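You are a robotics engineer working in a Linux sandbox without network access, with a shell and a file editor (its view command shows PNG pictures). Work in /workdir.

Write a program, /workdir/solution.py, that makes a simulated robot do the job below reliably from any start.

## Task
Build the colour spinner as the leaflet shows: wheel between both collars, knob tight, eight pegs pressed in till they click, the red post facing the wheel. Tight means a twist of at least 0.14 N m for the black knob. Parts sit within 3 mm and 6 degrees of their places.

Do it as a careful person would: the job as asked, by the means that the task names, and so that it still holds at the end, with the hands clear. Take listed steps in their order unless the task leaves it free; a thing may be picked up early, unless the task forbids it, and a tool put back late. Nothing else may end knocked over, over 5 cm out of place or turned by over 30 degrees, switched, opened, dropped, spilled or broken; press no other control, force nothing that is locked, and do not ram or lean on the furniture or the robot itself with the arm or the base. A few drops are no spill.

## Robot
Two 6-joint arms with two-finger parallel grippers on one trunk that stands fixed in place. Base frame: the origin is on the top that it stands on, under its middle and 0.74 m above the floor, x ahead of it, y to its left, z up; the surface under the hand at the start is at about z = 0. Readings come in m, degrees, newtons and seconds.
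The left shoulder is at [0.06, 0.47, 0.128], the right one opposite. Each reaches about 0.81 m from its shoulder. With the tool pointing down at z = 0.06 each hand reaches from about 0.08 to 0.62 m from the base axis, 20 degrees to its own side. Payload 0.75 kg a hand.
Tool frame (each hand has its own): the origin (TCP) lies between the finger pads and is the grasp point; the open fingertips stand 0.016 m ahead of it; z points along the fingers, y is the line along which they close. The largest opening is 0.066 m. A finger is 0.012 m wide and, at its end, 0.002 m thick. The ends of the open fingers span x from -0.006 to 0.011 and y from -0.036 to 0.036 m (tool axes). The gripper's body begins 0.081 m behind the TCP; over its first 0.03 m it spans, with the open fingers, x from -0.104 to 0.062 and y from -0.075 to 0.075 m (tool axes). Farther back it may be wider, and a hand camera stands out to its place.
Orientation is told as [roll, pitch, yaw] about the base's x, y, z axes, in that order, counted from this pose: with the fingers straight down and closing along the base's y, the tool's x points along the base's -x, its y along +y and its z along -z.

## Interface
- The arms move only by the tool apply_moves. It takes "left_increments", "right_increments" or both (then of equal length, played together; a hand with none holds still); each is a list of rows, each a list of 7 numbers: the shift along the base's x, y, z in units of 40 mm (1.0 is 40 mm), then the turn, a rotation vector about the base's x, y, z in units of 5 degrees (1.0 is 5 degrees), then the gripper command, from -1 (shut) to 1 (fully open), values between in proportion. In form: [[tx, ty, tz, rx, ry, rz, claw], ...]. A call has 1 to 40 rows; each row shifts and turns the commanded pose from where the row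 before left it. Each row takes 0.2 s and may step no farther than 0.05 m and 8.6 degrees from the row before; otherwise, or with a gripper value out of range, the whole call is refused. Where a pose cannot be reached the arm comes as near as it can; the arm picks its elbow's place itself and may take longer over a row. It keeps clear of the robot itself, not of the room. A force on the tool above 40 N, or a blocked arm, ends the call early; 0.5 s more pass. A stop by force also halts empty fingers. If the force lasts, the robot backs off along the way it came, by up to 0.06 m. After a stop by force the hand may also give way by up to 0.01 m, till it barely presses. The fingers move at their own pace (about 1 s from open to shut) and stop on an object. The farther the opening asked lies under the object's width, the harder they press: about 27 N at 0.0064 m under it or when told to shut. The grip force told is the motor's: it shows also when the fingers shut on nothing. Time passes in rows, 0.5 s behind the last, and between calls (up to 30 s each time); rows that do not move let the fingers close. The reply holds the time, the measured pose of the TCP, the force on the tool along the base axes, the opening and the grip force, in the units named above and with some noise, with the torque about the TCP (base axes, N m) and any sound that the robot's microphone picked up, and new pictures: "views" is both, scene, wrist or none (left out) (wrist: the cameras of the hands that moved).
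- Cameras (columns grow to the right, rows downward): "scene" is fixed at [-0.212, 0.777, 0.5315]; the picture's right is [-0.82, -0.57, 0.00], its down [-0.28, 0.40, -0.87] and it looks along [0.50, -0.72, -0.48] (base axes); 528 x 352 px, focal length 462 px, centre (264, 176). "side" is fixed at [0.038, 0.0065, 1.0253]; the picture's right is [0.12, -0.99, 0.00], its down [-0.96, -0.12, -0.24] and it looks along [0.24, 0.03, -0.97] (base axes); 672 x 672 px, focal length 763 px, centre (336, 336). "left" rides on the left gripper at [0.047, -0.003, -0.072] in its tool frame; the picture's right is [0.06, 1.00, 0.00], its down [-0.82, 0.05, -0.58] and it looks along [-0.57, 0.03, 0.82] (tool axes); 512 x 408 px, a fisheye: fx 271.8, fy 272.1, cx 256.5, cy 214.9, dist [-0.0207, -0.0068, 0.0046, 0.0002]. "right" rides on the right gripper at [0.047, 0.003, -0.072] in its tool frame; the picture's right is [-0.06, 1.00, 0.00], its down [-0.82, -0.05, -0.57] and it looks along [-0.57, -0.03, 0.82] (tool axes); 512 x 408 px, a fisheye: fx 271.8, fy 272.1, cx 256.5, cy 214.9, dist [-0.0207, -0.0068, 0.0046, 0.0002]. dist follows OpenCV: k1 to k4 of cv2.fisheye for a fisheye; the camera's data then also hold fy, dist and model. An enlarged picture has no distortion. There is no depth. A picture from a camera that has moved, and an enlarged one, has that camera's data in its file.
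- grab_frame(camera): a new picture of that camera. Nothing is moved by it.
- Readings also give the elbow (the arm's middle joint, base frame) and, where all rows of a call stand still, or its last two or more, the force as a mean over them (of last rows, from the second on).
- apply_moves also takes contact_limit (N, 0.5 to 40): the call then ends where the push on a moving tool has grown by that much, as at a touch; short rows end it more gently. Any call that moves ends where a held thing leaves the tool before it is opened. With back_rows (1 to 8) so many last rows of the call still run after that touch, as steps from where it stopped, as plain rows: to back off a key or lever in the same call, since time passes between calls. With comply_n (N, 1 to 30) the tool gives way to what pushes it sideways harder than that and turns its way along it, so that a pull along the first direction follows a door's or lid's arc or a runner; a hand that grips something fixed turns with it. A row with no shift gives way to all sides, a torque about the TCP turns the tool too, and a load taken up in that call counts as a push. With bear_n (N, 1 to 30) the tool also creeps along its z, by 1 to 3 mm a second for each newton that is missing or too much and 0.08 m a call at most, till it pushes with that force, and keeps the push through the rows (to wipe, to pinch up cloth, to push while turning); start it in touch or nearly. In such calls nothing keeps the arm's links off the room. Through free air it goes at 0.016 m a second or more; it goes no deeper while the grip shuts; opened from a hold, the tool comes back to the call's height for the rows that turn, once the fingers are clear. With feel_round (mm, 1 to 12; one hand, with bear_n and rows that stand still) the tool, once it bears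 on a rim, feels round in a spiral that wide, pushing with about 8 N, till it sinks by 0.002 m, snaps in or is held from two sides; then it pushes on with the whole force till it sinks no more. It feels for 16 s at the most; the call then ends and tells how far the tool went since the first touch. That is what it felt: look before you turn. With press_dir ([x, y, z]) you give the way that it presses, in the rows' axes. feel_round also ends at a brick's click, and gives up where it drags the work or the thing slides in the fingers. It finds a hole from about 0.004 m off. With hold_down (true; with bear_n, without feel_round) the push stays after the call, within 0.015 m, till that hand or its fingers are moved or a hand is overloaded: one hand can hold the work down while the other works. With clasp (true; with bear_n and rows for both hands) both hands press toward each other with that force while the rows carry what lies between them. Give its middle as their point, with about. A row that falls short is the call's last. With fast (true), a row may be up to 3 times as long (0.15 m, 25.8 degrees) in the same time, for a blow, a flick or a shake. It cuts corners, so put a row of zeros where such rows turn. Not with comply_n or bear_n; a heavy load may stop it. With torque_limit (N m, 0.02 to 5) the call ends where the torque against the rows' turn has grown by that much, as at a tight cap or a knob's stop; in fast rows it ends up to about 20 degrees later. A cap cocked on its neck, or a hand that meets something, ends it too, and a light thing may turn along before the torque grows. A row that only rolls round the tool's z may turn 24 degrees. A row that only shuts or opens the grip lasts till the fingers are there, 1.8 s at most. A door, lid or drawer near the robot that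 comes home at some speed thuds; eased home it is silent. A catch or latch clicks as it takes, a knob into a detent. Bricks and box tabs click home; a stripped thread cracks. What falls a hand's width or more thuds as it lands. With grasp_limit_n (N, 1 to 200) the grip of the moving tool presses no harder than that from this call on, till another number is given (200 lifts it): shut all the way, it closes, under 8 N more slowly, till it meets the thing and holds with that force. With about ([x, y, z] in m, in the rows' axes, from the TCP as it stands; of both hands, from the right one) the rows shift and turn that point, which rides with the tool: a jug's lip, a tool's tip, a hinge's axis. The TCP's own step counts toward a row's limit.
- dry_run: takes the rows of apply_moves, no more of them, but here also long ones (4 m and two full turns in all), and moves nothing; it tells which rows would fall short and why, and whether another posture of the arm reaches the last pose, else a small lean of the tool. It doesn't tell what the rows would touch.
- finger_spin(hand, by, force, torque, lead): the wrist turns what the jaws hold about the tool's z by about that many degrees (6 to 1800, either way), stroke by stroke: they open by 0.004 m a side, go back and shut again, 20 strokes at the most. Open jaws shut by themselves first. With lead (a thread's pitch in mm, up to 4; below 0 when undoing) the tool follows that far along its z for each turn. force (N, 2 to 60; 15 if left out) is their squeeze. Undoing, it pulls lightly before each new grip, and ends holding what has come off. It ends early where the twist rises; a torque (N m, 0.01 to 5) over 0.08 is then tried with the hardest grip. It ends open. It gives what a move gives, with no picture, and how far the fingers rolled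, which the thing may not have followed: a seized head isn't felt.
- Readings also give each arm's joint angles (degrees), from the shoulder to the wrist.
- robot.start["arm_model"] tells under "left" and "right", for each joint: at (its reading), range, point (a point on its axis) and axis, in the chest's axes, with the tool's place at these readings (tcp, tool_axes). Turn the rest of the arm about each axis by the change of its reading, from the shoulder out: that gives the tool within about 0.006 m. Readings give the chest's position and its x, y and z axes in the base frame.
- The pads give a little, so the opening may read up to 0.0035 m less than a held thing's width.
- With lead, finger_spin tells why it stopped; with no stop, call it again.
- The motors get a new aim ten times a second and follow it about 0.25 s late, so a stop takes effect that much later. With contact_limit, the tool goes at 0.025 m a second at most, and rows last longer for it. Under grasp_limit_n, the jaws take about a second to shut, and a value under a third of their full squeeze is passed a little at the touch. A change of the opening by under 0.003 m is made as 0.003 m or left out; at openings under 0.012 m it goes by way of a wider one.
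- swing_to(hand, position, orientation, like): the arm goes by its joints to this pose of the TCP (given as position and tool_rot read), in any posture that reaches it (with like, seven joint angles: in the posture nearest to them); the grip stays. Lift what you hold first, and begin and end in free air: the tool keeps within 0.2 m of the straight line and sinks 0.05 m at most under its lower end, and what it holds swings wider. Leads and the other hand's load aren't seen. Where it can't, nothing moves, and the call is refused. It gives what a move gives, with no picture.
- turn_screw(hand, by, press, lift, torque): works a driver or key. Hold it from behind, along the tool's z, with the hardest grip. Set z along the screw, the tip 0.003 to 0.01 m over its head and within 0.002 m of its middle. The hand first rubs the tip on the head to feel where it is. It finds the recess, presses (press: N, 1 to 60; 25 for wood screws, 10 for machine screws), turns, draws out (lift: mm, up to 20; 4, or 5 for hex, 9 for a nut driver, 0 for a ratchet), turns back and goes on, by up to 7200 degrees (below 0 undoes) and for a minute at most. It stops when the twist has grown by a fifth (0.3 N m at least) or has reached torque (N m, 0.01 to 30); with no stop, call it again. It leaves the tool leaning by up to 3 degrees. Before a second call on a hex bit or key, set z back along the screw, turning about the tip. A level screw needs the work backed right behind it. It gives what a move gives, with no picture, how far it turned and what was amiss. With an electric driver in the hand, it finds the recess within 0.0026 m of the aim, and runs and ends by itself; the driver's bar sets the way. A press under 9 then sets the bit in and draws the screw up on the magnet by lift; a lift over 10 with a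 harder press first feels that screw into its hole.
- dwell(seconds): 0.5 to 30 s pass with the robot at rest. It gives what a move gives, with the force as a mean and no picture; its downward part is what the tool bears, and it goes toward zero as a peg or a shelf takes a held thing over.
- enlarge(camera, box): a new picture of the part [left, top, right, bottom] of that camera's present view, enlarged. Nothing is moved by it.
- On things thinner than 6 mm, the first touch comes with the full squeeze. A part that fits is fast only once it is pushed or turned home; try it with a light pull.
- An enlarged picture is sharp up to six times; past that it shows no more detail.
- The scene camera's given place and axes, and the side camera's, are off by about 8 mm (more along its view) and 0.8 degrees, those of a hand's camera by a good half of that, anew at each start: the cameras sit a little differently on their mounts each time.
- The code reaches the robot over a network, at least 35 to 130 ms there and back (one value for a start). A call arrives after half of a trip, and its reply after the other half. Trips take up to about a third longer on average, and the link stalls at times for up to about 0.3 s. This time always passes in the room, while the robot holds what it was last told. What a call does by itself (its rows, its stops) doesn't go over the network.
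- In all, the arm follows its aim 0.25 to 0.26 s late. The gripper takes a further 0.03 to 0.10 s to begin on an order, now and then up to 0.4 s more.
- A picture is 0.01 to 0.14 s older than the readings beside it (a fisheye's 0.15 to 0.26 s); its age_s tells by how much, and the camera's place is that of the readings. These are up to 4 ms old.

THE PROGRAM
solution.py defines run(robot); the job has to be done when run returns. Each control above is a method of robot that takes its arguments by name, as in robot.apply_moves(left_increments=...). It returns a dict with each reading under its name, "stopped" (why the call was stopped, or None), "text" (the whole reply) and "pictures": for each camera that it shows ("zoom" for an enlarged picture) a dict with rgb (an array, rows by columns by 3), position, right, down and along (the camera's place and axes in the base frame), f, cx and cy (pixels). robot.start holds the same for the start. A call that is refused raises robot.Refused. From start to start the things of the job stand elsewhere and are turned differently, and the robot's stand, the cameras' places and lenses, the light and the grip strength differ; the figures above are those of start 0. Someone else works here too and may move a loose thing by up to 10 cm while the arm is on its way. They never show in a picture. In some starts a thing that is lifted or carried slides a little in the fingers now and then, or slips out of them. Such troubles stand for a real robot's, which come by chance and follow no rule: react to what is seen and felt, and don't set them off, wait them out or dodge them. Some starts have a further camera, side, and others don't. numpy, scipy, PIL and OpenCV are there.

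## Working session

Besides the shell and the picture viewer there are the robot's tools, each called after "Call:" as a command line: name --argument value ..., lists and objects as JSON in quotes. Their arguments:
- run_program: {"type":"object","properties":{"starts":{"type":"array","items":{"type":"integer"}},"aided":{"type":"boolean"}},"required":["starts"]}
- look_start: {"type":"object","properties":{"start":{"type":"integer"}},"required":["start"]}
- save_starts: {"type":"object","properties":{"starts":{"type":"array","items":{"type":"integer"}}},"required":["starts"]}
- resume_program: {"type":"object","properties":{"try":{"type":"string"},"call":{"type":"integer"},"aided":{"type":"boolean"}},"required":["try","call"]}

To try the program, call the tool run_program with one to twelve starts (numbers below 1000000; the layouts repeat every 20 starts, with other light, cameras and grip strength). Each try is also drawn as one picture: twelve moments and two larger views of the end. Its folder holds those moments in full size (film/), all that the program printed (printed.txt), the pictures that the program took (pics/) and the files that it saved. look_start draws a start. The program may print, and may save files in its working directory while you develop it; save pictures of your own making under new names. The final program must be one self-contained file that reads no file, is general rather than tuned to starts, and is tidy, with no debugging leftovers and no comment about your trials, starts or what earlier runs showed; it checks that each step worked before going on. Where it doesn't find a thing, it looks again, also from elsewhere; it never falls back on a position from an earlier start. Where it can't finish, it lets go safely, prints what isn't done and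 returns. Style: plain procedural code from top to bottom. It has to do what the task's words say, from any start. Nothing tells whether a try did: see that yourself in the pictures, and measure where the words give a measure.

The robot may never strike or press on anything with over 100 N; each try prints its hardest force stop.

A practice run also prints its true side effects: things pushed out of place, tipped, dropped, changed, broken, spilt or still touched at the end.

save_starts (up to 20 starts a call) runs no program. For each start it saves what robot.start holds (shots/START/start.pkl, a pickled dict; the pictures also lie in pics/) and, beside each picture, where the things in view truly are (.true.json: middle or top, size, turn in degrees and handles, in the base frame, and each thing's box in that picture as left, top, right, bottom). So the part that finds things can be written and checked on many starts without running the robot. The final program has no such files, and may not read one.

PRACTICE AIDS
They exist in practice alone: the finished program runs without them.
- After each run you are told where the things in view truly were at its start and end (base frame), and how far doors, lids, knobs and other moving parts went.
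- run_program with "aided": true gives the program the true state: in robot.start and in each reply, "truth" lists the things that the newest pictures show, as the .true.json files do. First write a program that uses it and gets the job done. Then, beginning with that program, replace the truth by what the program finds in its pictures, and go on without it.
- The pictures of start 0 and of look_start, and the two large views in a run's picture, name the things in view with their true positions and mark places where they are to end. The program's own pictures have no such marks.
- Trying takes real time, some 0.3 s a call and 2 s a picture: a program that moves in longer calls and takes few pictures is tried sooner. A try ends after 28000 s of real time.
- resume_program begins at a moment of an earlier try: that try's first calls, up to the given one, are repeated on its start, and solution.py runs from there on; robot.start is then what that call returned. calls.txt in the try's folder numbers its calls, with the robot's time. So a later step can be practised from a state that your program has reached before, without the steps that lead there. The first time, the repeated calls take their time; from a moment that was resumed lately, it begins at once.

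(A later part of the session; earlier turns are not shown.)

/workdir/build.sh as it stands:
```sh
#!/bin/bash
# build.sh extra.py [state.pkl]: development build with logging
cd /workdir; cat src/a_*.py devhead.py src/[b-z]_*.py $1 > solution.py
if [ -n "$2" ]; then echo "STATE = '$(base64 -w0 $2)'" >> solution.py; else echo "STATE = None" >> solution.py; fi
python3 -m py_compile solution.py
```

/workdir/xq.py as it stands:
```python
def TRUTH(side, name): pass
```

Call:
resume_program --try "040_start226" --call 158 --aided true

```text
start 226: the program ran to its end; ended at 1154 s after 265 calls; force stops 0; side effects: none; picture: runs/041_start226/film.png
truly, at the start (base frame, m): spindle base middle [0.239, 0.123, 0.046], turned 156.0 degrees; brass collar middle [0.34, -0.103, 0.02], turned -90.0 degrees; colour wheel middle [0.307, 0.433, 0.022], turned -83.0 degrees; brass collar middle [0.327, -0.163, 0.02], turned -13.0 degrees; red marker post middle [0.358, -0.046, 0.045], turned -180.0 degrees; black knob middle [0.34, -0.215, 0.028], turned -90.0 degrees; white peg middle [0.28, -0.065, 0.02], turned -90.0 degrees; white peg middle [0.28, -0.11, 0.02], turned -90.0 degrees; white peg middle [0.28, -0.155, 0.02], turned -90.0 degrees; white peg middle [0.28, -0.2, 0.02], turned -90.0 degrees; white peg middle [0.232, -0.065, 0.02], turned -90.0 degrees; white peg middle [0.232, -0.11, 0.02], turned -90.0 degrees; white peg middle [0.232, -0.155, 0.02], turned -90.0 degrees; white peg middle [0.232, -0.2, 0.02], turned -90.0 degrees; peg board middle [0.29, -0.133, 0.007], turned -90.0 degrees; colour spinner leaflet middle [0.584, 0.166, 0.133], turned -92.0 degrees
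truly, at the end (base frame, m): spindle base middle [0.169, 0.192, 0.046], turned 155.0 degrees; brass collar middle [0.182, 0.186, 0.074], turned 165.0 degrees; colour wheel middle [0.182, 0.186, 0.052], turned 174.0 degrees; brass collar middle [0.182, 0.186, 0.03], turned 63.0 degrees; red marker post middle [0.1, 0.224, 0.049], turned 155.0 degrees; black knob middle [0.182, 0.186, 0.095], turned -133.0 degrees; white peg middle [0.174, 0.117, 0.052], turned -68.0 degrees; white peg middle [0.251, 0.178, 0.052], turned 21.0 degrees; white peg middle [0.19, 0.255, 0.052], turned 112.0 degrees; white peg middle [0.114, 0.194, 0.053], turned 151.0 degrees; white peg middle [0.225, 0.132, 0.052], turned -22.0 degrees; white peg middle [0.236, 0.229, 0.053], turned 67.0 degrees; white peg middle [0.139, 0.24, 0.052], turned 155.0 degrees; white peg middle [0.128, 0.143, 0.052], turned -140.0 degrees; wheel tray middle [0.307, 0.433, 0.007], turned -83.0 degrees; peg board middle [0.288, -0.133, 0.007], turned -90.0 degrees
The colour spinner is built.
```

```bash
cd /workdir && grep -E "PICK|TROUBLE|SNAP|TURN|SHORT" runs/041_start226/log.txt | cut -c1-110 | head -50; ./build.sh xq.py
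```

```text
PICK peg right lean 25 spin 105 yaw -255 merit 0.79  [0. 0. 1.]
SNAP [ 0.5 -0.6]
PICK peg right lean 35 spin 180 yaw -180 merit 0.62  [0. 0. 1.]
SNAP [ 0.5 -0.6]
TURN 62.8120954830445 (35, 45)
PICK peg right lean 30 spin 105 yaw -255 merit 0.76  [0. 0. 1.]
SNAP [0. 0.]
TURN 41.08837668554142 (35, 30)
PICK peg right lean 30 spin 105 yaw -255 merit 0.76  [0. 0. 1.]
SNAP [0. 0.]
TURN 44.07263747769802 (35, 30)
PICK peg right lean 30 spin 105 yaw -255 merit 0.78  [0. 0. 1.]
SNAP [-0.5 -1.1]
TURN 32.700630324242944 (30, 30)
PICK peg right lean 30 spin 105 yaw -255 merit 0.78  [0. 0. 1.]
SNAP [ 0.5 -0.6]
TURN 44.71104757862601 (30, 45)
PICK peg right lean 30 spin 105 yaw -255 merit 0.80  [0. 0. 1.]
SNAP [0. 0.]
TURN 44.98735305999884 (30, 45)
PICK peg right lean 30 spin 105 yaw -255 merit 0.80  [0. 0. 1.]
SNAP [ 0.5 -0.6]
PICK post right lean 0.0 spin 0 yaw 1 merit 0.77 relay [-0.  0.  1.]
PICK post left lean -20 spin 0 yaw 90 merit 0.74  [-0.   0.3  1. ]
```

Call:
run_program --starts '[402,403,404,406,408,409,411,412,413,416,417,419]' --aided true

```text
start 402: the program ran to its end; ended at 1055 s after 396 calls; force stops 0; side effects: none; picture: runs/042_start402/film.png
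truly, at the start (base frame, m): spindle base middle [0.321, 0.132, 0.046], turned -157.0 degrees; brass collar middle [0.34, -0.103, 0.02], turned -90.0 degrees; colour wheel middle [0.29, 0.415, 0.022], turned -91.0 degrees; brass collar middle [0.352, -0.144, 0.02], turned 34.0 degrees; red marker post middle [0.358, -0.046, 0.045], turned 180.0 degrees; black knob middle [0.34, -0.215, 0.028], turned -90.0 degrees; white peg middle [0.28, -0.065, 0.02], turned -90.0 degrees; white peg middle [0.28, -0.11, 0.02], turned -90.0 degrees; white peg middle [0.28, -0.155, 0.02], turned -90.0 degrees; white peg middle [0.28, -0.2, 0.02], turned -90.0 degrees; white peg middle [0.232, -0.066, 0.02], turned -90.0 degrees; white peg middle [0.232, -0.111, 0.02], turned -90.0 degrees; white peg middle [0.232, -0.156, 0.02], turned -90.0 degrees; white peg middle [0.232, -0.201, 0.02], turned -90.0 degrees; peg board middle [0.29, -0.133, 0.007], turned -90.0 degrees; colour spinner leaflet middle [0.595, 0.092, 0.133], turned -93.0 degrees
truly, at the end (base frame, m): spindle base middle [0.322, 0.135, 0.046], turned -157.0 degrees; brass collar middle [0.336, 0.141, 0.074], turned 135.0 degrees; colour wheel middle [0.336, 0.141, 0.052], turned -161.0 degrees; brass collar middle [0.336, 0.141, 0.03], turned 18.0 degrees; red marker post middle [0.252, 0.106, 0.049], turned -157.0 degrees; black knob middle [0.335, 0.141, 0.095], turned 8.0 degrees; white peg middle [0.305, 0.08, 0.052], turned -74.0 degrees; white peg middle [0.398, 0.11, 0.052], turned 35.0 degrees; white peg middle [0.366, 0.203, 0.052], turned 139.0 degrees; white peg middle [0.274, 0.172, 0.052], turned -118.0 degrees; white peg middle [0.358, 0.076, 0.052], turned -29.0 degrees; white peg middle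 [0.401, 0.163, 0.052], turned 75.0 degrees; white peg middle [0.314, 0.207, 0.052], turned -176.0 degrees; white peg middle [0.27, 0.119, 0.052], turned -87.0 degrees; wheel tray middle [0.29, 0.415, 0.007], turned -91.0 degrees; peg board middle [0.29, -0.136, 0.007], turned -90.0 degrees
The colour spinner is built.

start 403: the program ran to its end; ended at 918 s after 347 calls; force stops 0; side effects: none; picture: runs/042_start403/film.png
truly, at the start (base frame, m): spindle base middle [0.291, 0.133, 0.046], turned -104.0 degrees; brass collar middle [0.34, -0.091, 0.02], turned -38.0 degrees; colour wheel middle [0.303, 0.407, 0.022], turned -96.0 degrees; brass collar middle [0.344, -0.164, 0.02], turned 118.0 degrees; red marker post middle [0.345, -0.044, 0.045], turned -177.0 degrees; black knob middle [0.336, -0.214, 0.028], turned -87.0 degrees; white peg middle [0.269, -0.067, 0.02], turned -87.0 degrees; white peg middle [0.271, -0.112, 0.02], turned -87.0 degrees; white peg middle [0.273, -0.157, 0.02], turned -87.0 degrees; white peg middle [0.275, -0.202, 0.02], turned -87.0 degrees; white peg middle [0.221, -0.07, 0.02], turned -87.0 degrees; white peg middle [0.223, -0.114, 0.02], turned -87.0 degrees; white peg middle [0.225, -0.159, 0.02], turned -87.0 degrees; white peg middle [0.227, -0.204, 0.02], turned -87.0 degrees; colour spinner leaflet middle [0.573, 0.088, 0.133], turned -91.0 degrees; peg board middle [0.282, -0.134, 0.007], turned -87.0 degrees
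truly, at the end (base frame, m): spindle base middle [0.289, 0.135, 0.046], turned -104.0 degrees; brass collar middle [0.293, 0.15, 0.074], turned -127.0 degrees; colour wheel middle [0.293, 0.149, 0.052], turned 152.0 degrees; brass collar middle [0.293, 0.15, 0.03], turned -22.0 degrees; red marker post middle [0.271, 0.062, 0.049], turned -104.0 degrees; black knob middle [0.293, 0.15, 0.095], turned 26.0 degrees; white peg middle [0.261, 0.089, 0.052], turned -74.0 degrees; white peg middle [0.354, 0.117, 0.052], turned 4.0 degrees; white peg middle [0.325, 0.21, 0.052], turned 93.0 degrees; white peg middle [0.232, 0.182, 0.052], turned -179.0 degrees; white peg middle [0.313, 0.083, 0.052], turned -70.0 degrees; white peg middle [0.359, 0.17, 0.052], turned 93.0 degrees; white peg middle [0.273, 0.216, 0.052], turned 123.0 degrees; white peg middle [0.227, 0.129, 0.052], turned -85.0 degrees; wheel tray middle [0.303, 0.407, 0.007], turned -96.0 degrees; peg board middle [0.283, -0.136, 0.007], turned -87.0 degrees
The colour spinner is built.

start 404: the program ran to its end; ended at 916 s after 345 calls; force stops 0; side effects: none; picture: runs/042_start404/film.png
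truly, at the start (base frame, m): spindle base middle [0.251, 0.137, 0.046], turned 21.0 degrees; brass collar middle [0.34, -0.103, 0.02], turned -90.0 degrees; colour wheel middle [0.299, 0.394, 0.022], turned -92.0 degrees; brass collar middle [0.335, -0.15, 0.02], turned 127.0 degrees; red marker post middle [0.358, -0.046, 0.045], turned 180.0 degrees; black knob middle [0.34, -0.215, 0.028], turned -90.0 degrees; white peg middle [0.28, -0.065, 0.02], turned -90.0 degrees; white peg middle [0.28, -0.11, 0.02], turned -90.0 degrees; white peg middle [0.28, -0.155, 0.02], turned -90.0 degrees; white peg middle [0.28, -0.2, 0.02], turned -90.0 degrees; white peg middle [0.232, -0.066, 0.02], turned -90.0 degrees; white peg middle [0.232, -0.111, 0.02], turned -90.0 degrees; white peg middle [0.232, -0.156, 0.02], turned -90.0 degrees; white peg middle [0.232, -0.201, 0.02], turned -90.0 degrees; peg board middle [0.29, -0.133, 0.007], turned -90.0 degrees; colour spinner leaflet middle [0.57, 0.101, 0.133], turned -86.0 degrees
truly, at the end (base frame, m): spindle base middle [0.251, 0.137, 0.046], turned 21.0 degrees; brass collar middle [0.237, 0.132, 0.074], turned -117.0 degrees; colour wheel middle [0.237, 0.132, 0.052], turned 162.0 degrees; brass collar middle [0.237, 0.132, 0.03], turned -108.0 degrees; red marker post middle [0.321, 0.165, 0.049], turned 21.0 degrees; black knob middle [0.237, 0.131, 0.095], turned -35.0 degrees; white peg middle [0.216, 0.066, 0.052], turned -80.0 degrees; white peg middle [0.303, 0.11, 0.052], turned 11.0 degrees; white peg middle [0.258, 0.197, 0.052], turned 116.0 degrees; white peg middle [0.175, 0.1, 0.052], turned -138.0 degrees; white peg middle [0.268, 0.07, 0.052], turned -36.0 degrees; white peg middle [0.299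, 0.163, 0.052], turned 54.0 degrees; white peg middle [0.206, 0.193, 0.052], turned 146.0 degrees; white peg middle [0.171, 0.153, 0.052], turned -109.0 degrees; wheel tray middle [0.299, 0.394, 0.007], turned -92.0 degrees; peg board middle [0.29, -0.134, 0.007], turned -90.0 degrees
The colour spinner is built.

start 406: the program ran to its end; ended at 1093 s after 421 calls; force stops 0; side effects: none; picture: runs/042_start406/film.png
truly, at the start (base frame, m): spindle base middle [0.239, 0.123, 0.046], turned 156.0 degrees; brass collar middle [0.34, -0.103, 0.02], turned -90.0 degrees; colour wheel middle [0.307, 0.433, 0.022], turned -83.0 degrees; brass collar middle [0.327, -0.163, 0.02], turned -13.0 degrees; red marker post middle [0.358, -0.046, 0.045], turned 180.0 degrees; black knob middle [0.34, -0.215, 0.028], turned -90.0 degrees; white peg middle [0.28, -0.065, 0.02], turned -90.0 degrees; white peg middle [0.28, -0.11, 0.02], turned -90.0 degrees; white peg middle [0.28, -0.155, 0.02], turned -90.0 degrees; white peg middle [0.28, -0.2, 0.02], turned -90.0 degrees; white peg middle [0.232, -0.066, 0.02], turned -90.0 degrees; white peg middle [0.232, -0.111, 0.02], turned -90.0 degrees; white peg middle [0.232, -0.156, 0.02], turned -90.0 degrees; white peg middle [0.232, -0.201, 0.02], turned -90.0 degrees; peg board middle [0.29, -0.133, 0.007], turned -90.0 degrees; colour spinner leaflet middle [0.584, 0.165, 0.133], turned -92.0 degrees
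truly, at the end (base frame, m): spindle base middle [0.239, 0.124, 0.046], turned 157.0 degrees; brass collar middle [0.253, 0.118, 0.074], turned -113.0 degrees; colour wheel middle [0.253, 0.118, 0.052], turned -155.0 degrees; brass collar middle [0.253, 0.118, 0.03], turned 31.0 degrees; red marker post middle [0.17, 0.154, 0.049], turned 157.0 degrees; black knob middle [0.253, 0.118, 0.095], turned -48.0 degrees; white peg middle [0.229, 0.053, 0.052], turned -68.0 degrees; white peg middle [0.318, 0.095, 0.052], turned 23.0 degrees; white peg middle [0.276, 0.183, 0.052], turned 100.0 degrees; white peg middle [0.188, 0.141, 0.052], turned -170.0 degrees; white peg middle [0.282, 0.056, 0.052], turned -41.0 degrees; white peg middle [0.315, 0.148, 0.052], turned 69.0 degrees; white peg middle [0.223, 0.181, 0.052], turned 159.0 degrees; white peg middle [0.19, 0.089, 0.052], turned -83.0 degrees; wheel tray middle [0.307, 0.433, 0.007], turned -83.0 degrees; peg board middle [0.288, -0.132, 0.007], turned -90.0 degrees
The colour spinner is built.

start 408: the program ran to its end; ended at 1112 s after 409 calls; force stops 0; side effects: none; picture: runs/042_start408/film.png
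truly, at the start (base frame, m): spindle base middle [0.311, 0.12, 0.046], turned -171.0 degrees; brass collar middle [0.351, -0.093, 0.02], turned -52.0 degrees; colour wheel middle [0.314, 0.36, 0.022], turned -89.0 degrees; brass collar middle [0.34, -0.157, 0.02], turned -90.0 degrees; red marker post middle [0.358, -0.046, 0.045], turned -180.0 degrees; black knob middle [0.34, -0.215, 0.028], turned -90.0 degrees; white peg middle [0.28, -0.065, 0.02], turned -90.0 degrees; white peg middle [0.28, -0.11, 0.02], turned -90.0 degrees; white peg middle [0.28, -0.155, 0.02], turned -90.0 degrees; white peg middle [0.28, -0.2, 0.02], turned -90.0 degrees; white peg middle [0.232, -0.065, 0.02], turned -90.0 degrees; white peg middle [0.232, -0.11, 0.02], turned -90.0 degrees; white peg middle [0.232, -0.155, 0.02], turned -90.0 degrees; white peg middle [0.232, -0.2, 0.02], turned -90.0 degrees; colour spinner leaflet middle [0.572, 0.115, 0.133], turned -96.0 degrees; peg board middle [0.29, -0.133, 0.007], turned -90.0 degrees
truly, at the end (base frame, m): spindle base middle [0.24, 0.115, 0.046], turned -171.0 degrees; brass collar middle [0.255, 0.118, 0.074], turned -120.0 degrees; colour wheel middle [0.255, 0.118, 0.052], turned 160.0 degrees; brass collar middle [0.255, 0.118, 0.03], turned -66.0 degrees; red marker post middle [0.166, 0.103, 0.049], turned -172.0 degrees; black knob middle [0.255, 0.118, 0.095], turned 10.0 degrees; white peg middle [0.231, 0.053, 0.052], turned -68.0 degrees; white peg middle [0.32, 0.094, 0.052], turned 22.0 degrees; white peg middle [0.279, 0.183, 0.052], turned 113.0 degrees; white peg middle [0.19, 0.142, 0.052], turned -158.0 degrees; white peg middle [0.284, 0.055, 0.052], turned -37.0 degrees; white peg middle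 [0.318, 0.147, 0.052], turned 67.0 degrees; white peg middle [0.226, 0.181, 0.052], turned 157.0 degrees; white peg middle [0.192, 0.089, 0.052], turned -141.0 degrees; wheel tray middle [0.314, 0.36, 0.007], turned -89.0 degrees; peg board middle [0.289, -0.134, 0.007], turned -90.0 degrees
Trouble: the post does not enter its socket.
The colour spinner is built.

start 409: the program ran to its end; ended at 969 s after 364 calls; force stops 0; side effects: none; picture: runs/042_start409/film.png
truly, at the start (base frame, m): spindle base middle [0.312, 0.131, 0.046], turned 173.0 degrees; brass collar middle [0.34, -0.103, 0.02], turned -90.0 degrees; colour wheel middle [0.341, 0.408, 0.022], turned -96.0 degrees; brass collar middle [0.34, -0.157, 0.02], turned -90.0 degrees; red marker post middle [0.358, -0.046, 0.045], turned -180.0 degrees; black knob middle [0.321, -0.224, 0.028], turned -63.0 degrees; white peg middle [0.28, -0.065, 0.02], turned -90.0 degrees; white peg middle [0.28, -0.11, 0.02], turned -90.0 degrees; white peg middle [0.28, -0.155, 0.02], turned -90.0 degrees; white peg middle [0.28, -0.2, 0.02], turned -90.0 degrees; white peg middle [0.232, -0.065, 0.02], turned -90.0 degrees; white peg middle [0.232, -0.11, 0.02], turned -90.0 degrees; white peg middle [0.232, -0.155, 0.02], turned -90.0 degrees; white peg middle [0.232, -0.2, 0.02], turned -90.0 degrees; peg board middle [0.29, -0.133, 0.007], turned -90.0 degrees; colour spinner leaflet middle [0.574, 0.249, 0.133], turned -91.0 degrees
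truly, at the end (base frame, m): spindle base middle [0.314, 0.135, 0.046], turned 173.0 degrees; brass collar middle [0.329, 0.134, 0.074], turned -168.0 degrees; colour wheel middle [0.329, 0.134, 0.052], turned -158.0 degrees; brass collar middle [0.33, 0.134, 0.03], turned -36.0 degrees; red marker post middle [0.239, 0.144, 0.049], turned 175.0 degrees; black knob middle [0.329, 0.133, 0.095], turned 16.0 degrees; white peg middle [0.302, 0.07, 0.052], turned -84.0 degrees; white peg middle [0.393, 0.107, 0.052], turned 6.0 degrees; white peg middle [0.355, 0.197, 0.052], turned 96.0 degrees; white peg middle [0.265, 0.16, 0.052], turned -144.0 degrees; white peg middle [0.355, 0.07, 0.052], turned -40.0 degrees; white peg middle [0.393, 0.16, 0.052], turned 51.0 degrees; white peg middle [0.303, 0.197, 0.052], turned 157.0 degrees; white peg middle [0.265, 0.107, 0.052], turned -84.0 degrees; wheel tray middle [0.341, 0.408, 0.007], turned -96.0 degrees; colour spinner leaflet middle [0.574, 0.249, 0.133], turned -91.0 degrees
The colour spinner is built.

start 411: the program ran to its end; ended at 1186 s after 473 calls; force stops 0; side effects: none; picture: runs/042_start411/film.png
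truly, at the start (base frame, m): spindle base middle [0.29, 0.139, 0.046], turned 159.0 degrees; brass collar middle [0.34, -0.103, 0.02], turned -90.0 degrees; colour wheel middle [0.297, 0.415, 0.022], turned -109.0 degrees; brass collar middle [0.34, -0.157, 0.02], turned -90.0 degrees; red marker post middle [0.358, -0.046, 0.045], turned 180.0 degrees; black knob middle [0.34, -0.215, 0.028], turned -90.0 degrees; white peg middle [0.28, -0.065, 0.02], turned -90.0 degrees; white peg middle [0.28, -0.11, 0.02], turned -90.0 degrees; white peg middle [0.28, -0.155, 0.02], turned -90.0 degrees; white peg middle [0.28, -0.201, 0.02], turned -90.0 degrees; white peg middle [0.232, -0.066, 0.02], turned -90.0 degrees; white peg middle [0.232, -0.111, 0.02], turned -90.0 degrees; white peg middle [0.232, -0.156, 0.02], turned -90.0 degrees; white peg middle [0.232, -0.201, 0.02], turned -90.0 degrees; peg board middle [0.29, -0.133, 0.007], turned -90.0 degrees; colour spinner leaflet middle [0.593, 0.132, 0.133], turned -85.0 degrees
truly, at the end (base frame, m): spindle base middle [0.209, 0.168, 0.046], turned 159.0 degrees; brass collar middle [0.223, 0.162, 0.074], turned 168.0 degrees; colour wheel middle [0.223, 0.162, 0.052], turned 168.0 degrees; brass collar middle [0.223, 0.162, 0.03], turned 97.0 degrees; red marker post middle [0.139, 0.195, 0.049], turned 159.0 degrees; black knob middle [0.223, 0.162, 0.095], turned 72.0 degrees; white peg middle [0.209, 0.094, 0.052], turned -44.0 degrees; white peg middle [0.29, 0.148, 0.052], turned 47.0 degrees; white peg middle [0.237, 0.23, 0.052], turned 136.0 degrees; white peg middle [0.155, 0.176, 0.052], turned -104.0 degrees; white peg middle [0.261, 0.104, 0.052], turned 2.0 degrees; white peg middle [0.281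, 0.2, 0.052], turned 89.0 degrees; white peg middle [0.185, 0.22, 0.052], turned -180.0 degrees; white peg middle [0.165, 0.124, 0.052], turned -28.0 degrees; wheel tray middle [0.297, 0.415, 0.007], turned -109.0 degrees; peg board middle [0.29, -0.134, 0.007], turned -90.0 degrees
The colour spinner is built.

start 412: the program ran to its end; ended at 594 s after 206 calls; force stops 0; side effects: none; picture: runs/042_start412/film.png
truly, at the start (base frame, m): spindle base middle [0.302, 0.142, 0.046], turned -88.0 degrees; brass collar middle [0.336, -0.109, 0.02], turned -92.0 degrees; colour wheel middle [0.331, 0.412, 0.022], turned -69.0 degrees; brass collar middle [0.333, -0.162, 0.02], turned -92.0 degrees; red marker post middle [0.355, -0.052, 0.045], turned 178.0 degrees; black knob middle [0.335, -0.239, 0.028], turned 105.0 degrees; white peg middle [0.277, -0.069, 0.02], turned -92.0 degrees; white peg middle [0.275, -0.114, 0.02], turned -92.0 degrees; white peg middle [0.273, -0.159, 0.02], turned -92.0 degrees; white peg middle [0.272, -0.204, 0.02], turned -92.0 degrees; white peg middle [0.229, -0.067, 0.02], turned -92.0 degrees; white peg middle [0.227, -0.112, 0.02], turned -92.0 degrees; white peg middle [0.226, -0.157, 0.02], turned -92.0 degrees; white peg middle [0.224, -0.202, 0.02], turned -92.0 degrees; peg board middle [0.284, -0.136, 0.007], turned -92.0 degrees; colour spinner leaflet middle [0.594, 0.166, 0.133], turned -88.0 degrees
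truly, at the end (base frame, m): spindle base middle [0.302, 0.17, 0.052], turned -90.0 degrees; brass collar middle [0.302, 0.183, 0.081], turned -175.0 degrees; colour wheel middle [0.302, 0.184, 0.059], turned -121.0 degrees; brass collar middle [0.302, 0.186, 0.038], turned 157.0 degrees; red marker post middle [0.355, -0.052, 0.045], turned 178.0 degrees; black knob middle [0.302, 0.182, 0.102], turned 116.0 degrees; white peg middle [0.277, -0.069, 0.02], turned -92.0 degrees; white peg middle [0.275, -0.114, 0.02], turned -92.0 degrees; white peg middle [0.273, -0.159, 0.02], turned -92.0 degrees; white peg middle [0.272, -0.204, 0.02], turned -92.0 degrees; white peg middle [0.229, -0.067, 0.02], turned -92.0 degrees; white peg middle [0.227, -0.112, 0.02], turned -92.0 degrees; white peg middle [0.226, -0.157, 0.02], turned -92.0 degrees; white peg middle [0.224, -0.202, 0.02], turned -92.0 degrees; wheel tray middle [0.331, 0.412, 0.007], turned -69.0 degrees; peg board middle [0.284, -0.136, 0.007], turned -92.0 degrees
Trouble: the wheel is not to be found.
Trouble: the wheel is not to be found.
Trouble: the wheel is not to be found.
Trouble: the wheel is not to be found.
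Trouble: the wheel is not to be found.
Trouble: the wheel is not to be found.
Not done: the knob, peg 1, peg 2, peg 3, peg 4, peg 5, peg 6, peg 7, peg 8, the red post.

start 413: the program ran to its end; ended at 980 s after 380 calls; force stops 0; side effects: none; picture: runs/042_start413/film.png
truly, at the start (base frame, m): spindle base middle [0.287, 0.117, 0.046], turned -92.0 degrees; brass collar middle [0.345, -0.112, 0.02], turned 44.0 degrees; colour wheel middle [0.316, 0.397, 0.022], turned -95.0 degrees; brass collar middle [0.34, -0.157, 0.02], turned -90.0 degrees; red marker post middle [0.358, -0.046, 0.045], turned -180.0 degrees; black knob middle [0.345, -0.2, 0.028], turned 7.0 degrees; white peg middle [0.28, -0.065, 0.02], turned -90.0 degrees; white peg middle [0.28, -0.11, 0.02], turned -90.0 degrees; white peg middle [0.28, -0.155, 0.02], turned -90.0 degrees; white peg middle [0.28, -0.2, 0.02], turned -90.0 degrees; white peg middle [0.232, -0.065, 0.02], turned -90.0 degrees; white peg middle [0.232, -0.11, 0.02], turned -90.0 degrees; white peg middle [0.232, -0.155, 0.02], turned -90.0 degrees; white peg middle [0.232, -0.2, 0.02], turned -90.0 degrees; colour spinner leaflet middle [0.569, 0.056, 0.133], turned -93.0 degrees; peg board middle [0.29, -0.133, 0.007], turned -90.0 degrees
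truly, at the end (base frame, m): spindle base middle [0.288, 0.117, 0.046], turned -91.0 degrees; brass collar middle [0.289, 0.133, 0.074], turned 54.0 degrees; colour wheel middle [0.289, 0.132, 0.052], turned -158.0 degrees; brass collar middle [0.289, 0.132, 0.03], turned -46.0 degrees; red marker post middle [0.286, 0.042, 0.049], turned -91.0 degrees; black knob middle [0.289, 0.132, 0.095], turned 35.0 degrees; white peg middle [0.262, 0.069, 0.052], turned -84.0 degrees; white peg middle [0.352, 0.106, 0.052], turned 6.0 degrees; white peg middle [0.316, 0.196, 0.052], turned 96.0 degrees; white peg middle [0.225, 0.159, 0.052], turned -144.0 degrees; white peg middle [0.315, 0.068, 0.052], turned -38.0 degrees; white peg middle [0.353, 0.158, 0.052], turned 50.0 degrees; white peg middle [0.263, 0.196, 0.052], turned 157.0 degrees; white peg middle [0.225, 0.106, 0.052], turned -82.0 degrees; wheel tray middle [0.316, 0.397, 0.007], turned -95.0 degrees; peg board middle [0.289, -0.135, 0.007], turned -90.0 degrees
The colour spinner is built.

start 416: the program ran to its end; ended at 897 s after 339 calls; force stops 0; side effects: none; picture: runs/042_start416/film.png
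truly, at the start (base frame, m): spindle base middle [0.252, 0.114, 0.046], turned -86.0 degrees; brass collar middle [0.321, -0.092, 0.02], turned 58.0 degrees; colour wheel middle [0.307, 0.386, 0.022], turned -70.0 degrees; brass collar middle [0.34, -0.157, 0.02], turned -90.0 degrees; red marker post middle [0.358, -0.046, 0.045], turned -180.0 degrees; black knob middle [0.325, -0.213, 0.028], turned -53.0 degrees; white peg middle [0.28, -0.065, 0.02], turned -90.0 degrees; white peg middle [0.28, -0.11, 0.02], turned -90.0 degrees; white peg middle [0.28, -0.155, 0.02], turned -90.0 degrees; white peg middle [0.28, -0.2, 0.02], turned -90.0 degrees; white peg middle [0.232, -0.065, 0.02], turned -90.0 degrees; white peg middle [0.232, -0.11, 0.02], turned -90.0 degrees; white peg middle [0.232, -0.155, 0.02], turned -90.0 degrees; white peg middle [0.232, -0.2, 0.02], turned -90.0 degrees; peg board middle [0.29, -0.133, 0.007], turned -90.0 degrees; colour spinner leaflet middle [0.59, 0.227, 0.133], turned -88.0 degrees
truly, at the end (base frame, m): spindle base middle [0.251, 0.116, 0.046], turned -86.0 degrees; brass collar middle [0.25, 0.131, 0.074], turned 91.0 degrees; colour wheel middle [0.25, 0.131, 0.052], turned -159.0 degrees; brass collar middle [0.25, 0.131, 0.03], turned -40.0 degrees; red marker post middle [0.256, 0.04, 0.049], turned -86.0 degrees; black knob middle [0.25, 0.131, 0.095], turned -3.0 degrees; white peg middle [0.222, 0.068, 0.052], turned -71.0 degrees; white peg middle [0.313, 0.102, 0.052], turned 21.0 degrees; white peg middle [0.279, 0.194, 0.052], turned 94.0 degrees; white peg middle [0.187, 0.159, 0.052], turned -158.0 degrees; white peg middle [0.275, 0.066, 0.052], turned -41.0 degrees; white peg middle [0.315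, 0.155, 0.052], turned 51.0 degrees; white peg middle [0.226, 0.195, 0.052], turned 140.0 degrees; white peg middle [0.186, 0.106, 0.052], turned -100.0 degrees; wheel tray middle [0.307, 0.386, 0.007], turned -70.0 degrees; peg board middle [0.288, -0.135, 0.007], turned -90.0 degrees
The colour spinner is built.

start 417: the program ran to its end; ended at 981 s after 376 calls; force stops 0; side effects: none; picture: runs/042_start417/film.png
truly, at the start (base frame, m): spindle base middle [0.289, 0.134, 0.046], turned 72.0 degrees; brass collar middle [0.328, -0.103, 0.02], turned -89.0 degrees; colour wheel middle [0.319, 0.412, 0.022], turned -102.0 degrees; brass collar middle [0.329, -0.157, 0.02], turned -89.0 degrees; red marker post middle [0.345, -0.046, 0.045], turned -179.0 degrees; black knob middle [0.33, -0.215, 0.028], turned -89.0 degrees; white peg middle [0.268, -0.066, 0.02], turned -89.0 degrees; white peg middle [0.268, -0.111, 0.02], turned -89.0 degrees; white peg middle [0.269, -0.156, 0.02], turned -89.0 degrees; white peg middle [0.269, -0.201, 0.02], turned -89.0 degrees; white peg middle [0.22, -0.067, 0.02], turned -89.0 degrees; white peg middle [0.22, -0.112, 0.02], turned -89.0 degrees; white peg middle [0.221, -0.157, 0.02], turned -89.0 degrees; white peg middle [0.221, -0.202, 0.02], turned -89.0 degrees; peg board middle [0.279, -0.134, 0.007], turned -89.0 degrees; colour spinner leaflet middle [0.583, 0.11, 0.133], turned -88.0 degrees
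truly, at the end (base frame, m): spindle base middle [0.288, 0.135, 0.046], turned 72.0 degrees; brass collar middle [0.284, 0.121, 0.074], turned -145.0 degrees; colour wheel middle [0.284, 0.121, 0.052], turned 156.0 degrees; brass collar middle [0.284, 0.121, 0.03], turned 19.0 degrees; red marker post middle [0.311, 0.207, 0.049], turned 72.0 degrees; black knob middle [0.283, 0.121, 0.095], turned -15.0 degrees; white peg middle [0.255, 0.058, 0.052], turned -85.0 degrees; white peg middle [0.347, 0.093, 0.052], turned 6.0 degrees; white peg middle [0.312, 0.184, 0.052], turned 96.0 degrees; white peg middle [0.221, 0.15, 0.052], turned -158.0 degrees; white peg middle [0.308, 0.056, 0.052], turned -53.0 degrees; white peg middle [0.348, 0.145, 0.052], turned 50.0 degrees; white peg middle [0.259, 0.186, 0.052], turned 157.0 degrees; white peg middle [0.219, 0.097, 0.052], turned -128.0 degrees; wheel tray middle [0.319, 0.412, 0.007], turned -102.0 degrees; peg board middle [0.279, -0.134, 0.007], turned -89.0 degrees
The colour spinner is built.

start 419: the program ran to its end; ended at 912 s after 341 calls; force stops 0; side effects: none; picture: runs/042_start419/film.png
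truly, at the start (base frame, m): spindle base middle [0.311, 0.131, 0.046], turned 8.0 degrees; brass collar middle [0.34, -0.103, 0.02], turned -90.0 degrees; colour wheel middle [0.289, 0.399, 0.022], turned -86.0 degrees; brass collar middle [0.34, -0.157, 0.02], turned -90.0 degrees; red marker post middle [0.358, -0.046, 0.045], turned 180.0 degrees; black knob middle [0.34, -0.215, 0.028], turned -90.0 degrees; white peg middle [0.28, -0.065, 0.02], turned -90.0 degrees; white peg middle [0.28, -0.11, 0.02], turned -90.0 degrees; white peg middle [0.28, -0.155, 0.02], turned -90.0 degrees; white peg middle [0.28, -0.201, 0.02], turned -90.0 degrees; white peg middle [0.232, -0.066, 0.02], turned -90.0 degrees; white peg middle [0.232, -0.111, 0.02], turned -90.0 degrees; white peg middle [0.232, -0.156, 0.02], turned -90.0 degrees; white peg middle [0.232, -0.201, 0.02], turned -90.0 degrees; peg board middle [0.29, -0.133, 0.007], turned -90.0 degrees; colour spinner leaflet middle [0.592, 0.167, 0.133], turned -87.0 degrees
truly, at the end (base frame, m): spindle base middle [0.31, 0.131, 0.046], turned 8.0 degrees; brass collar middle [0.296, 0.13, 0.074], turned -144.0 degrees; colour wheel middle [0.295, 0.129, 0.052], turned -156.0 degrees; brass collar middle [0.296, 0.13, 0.03], turned -62.0 degrees; red marker post middle [0.385, 0.142, 0.049], turned 8.0 degrees; black knob middle [0.295, 0.129, 0.095], turned -19.0 degrees; white peg middle [0.27, 0.065, 0.052], turned -83.0 degrees; white peg middle [0.36, 0.104, 0.052], turned 7.0 degrees; white peg middle [0.321, 0.193, 0.052], turned 97.0 degrees; white peg middle [0.231, 0.154, 0.052], turned -158.0 degrees; white peg middle [0.323, 0.066, 0.052], turned -53.0 degrees; white peg middle [0.359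, 0.157, 0.052], turned 53.0 degrees; white peg middle [0.268, 0.192, 0.052], turned 142.0 degrees; white peg middle [0.232, 0.101, 0.052], turned -82.0 degrees; wheel tray middle [0.289, 0.399, 0.007], turned -86.0 degrees; peg board middle [0.287, -0.136, 0.007], turned -90.0 degrees
The colour spinner is built.
```

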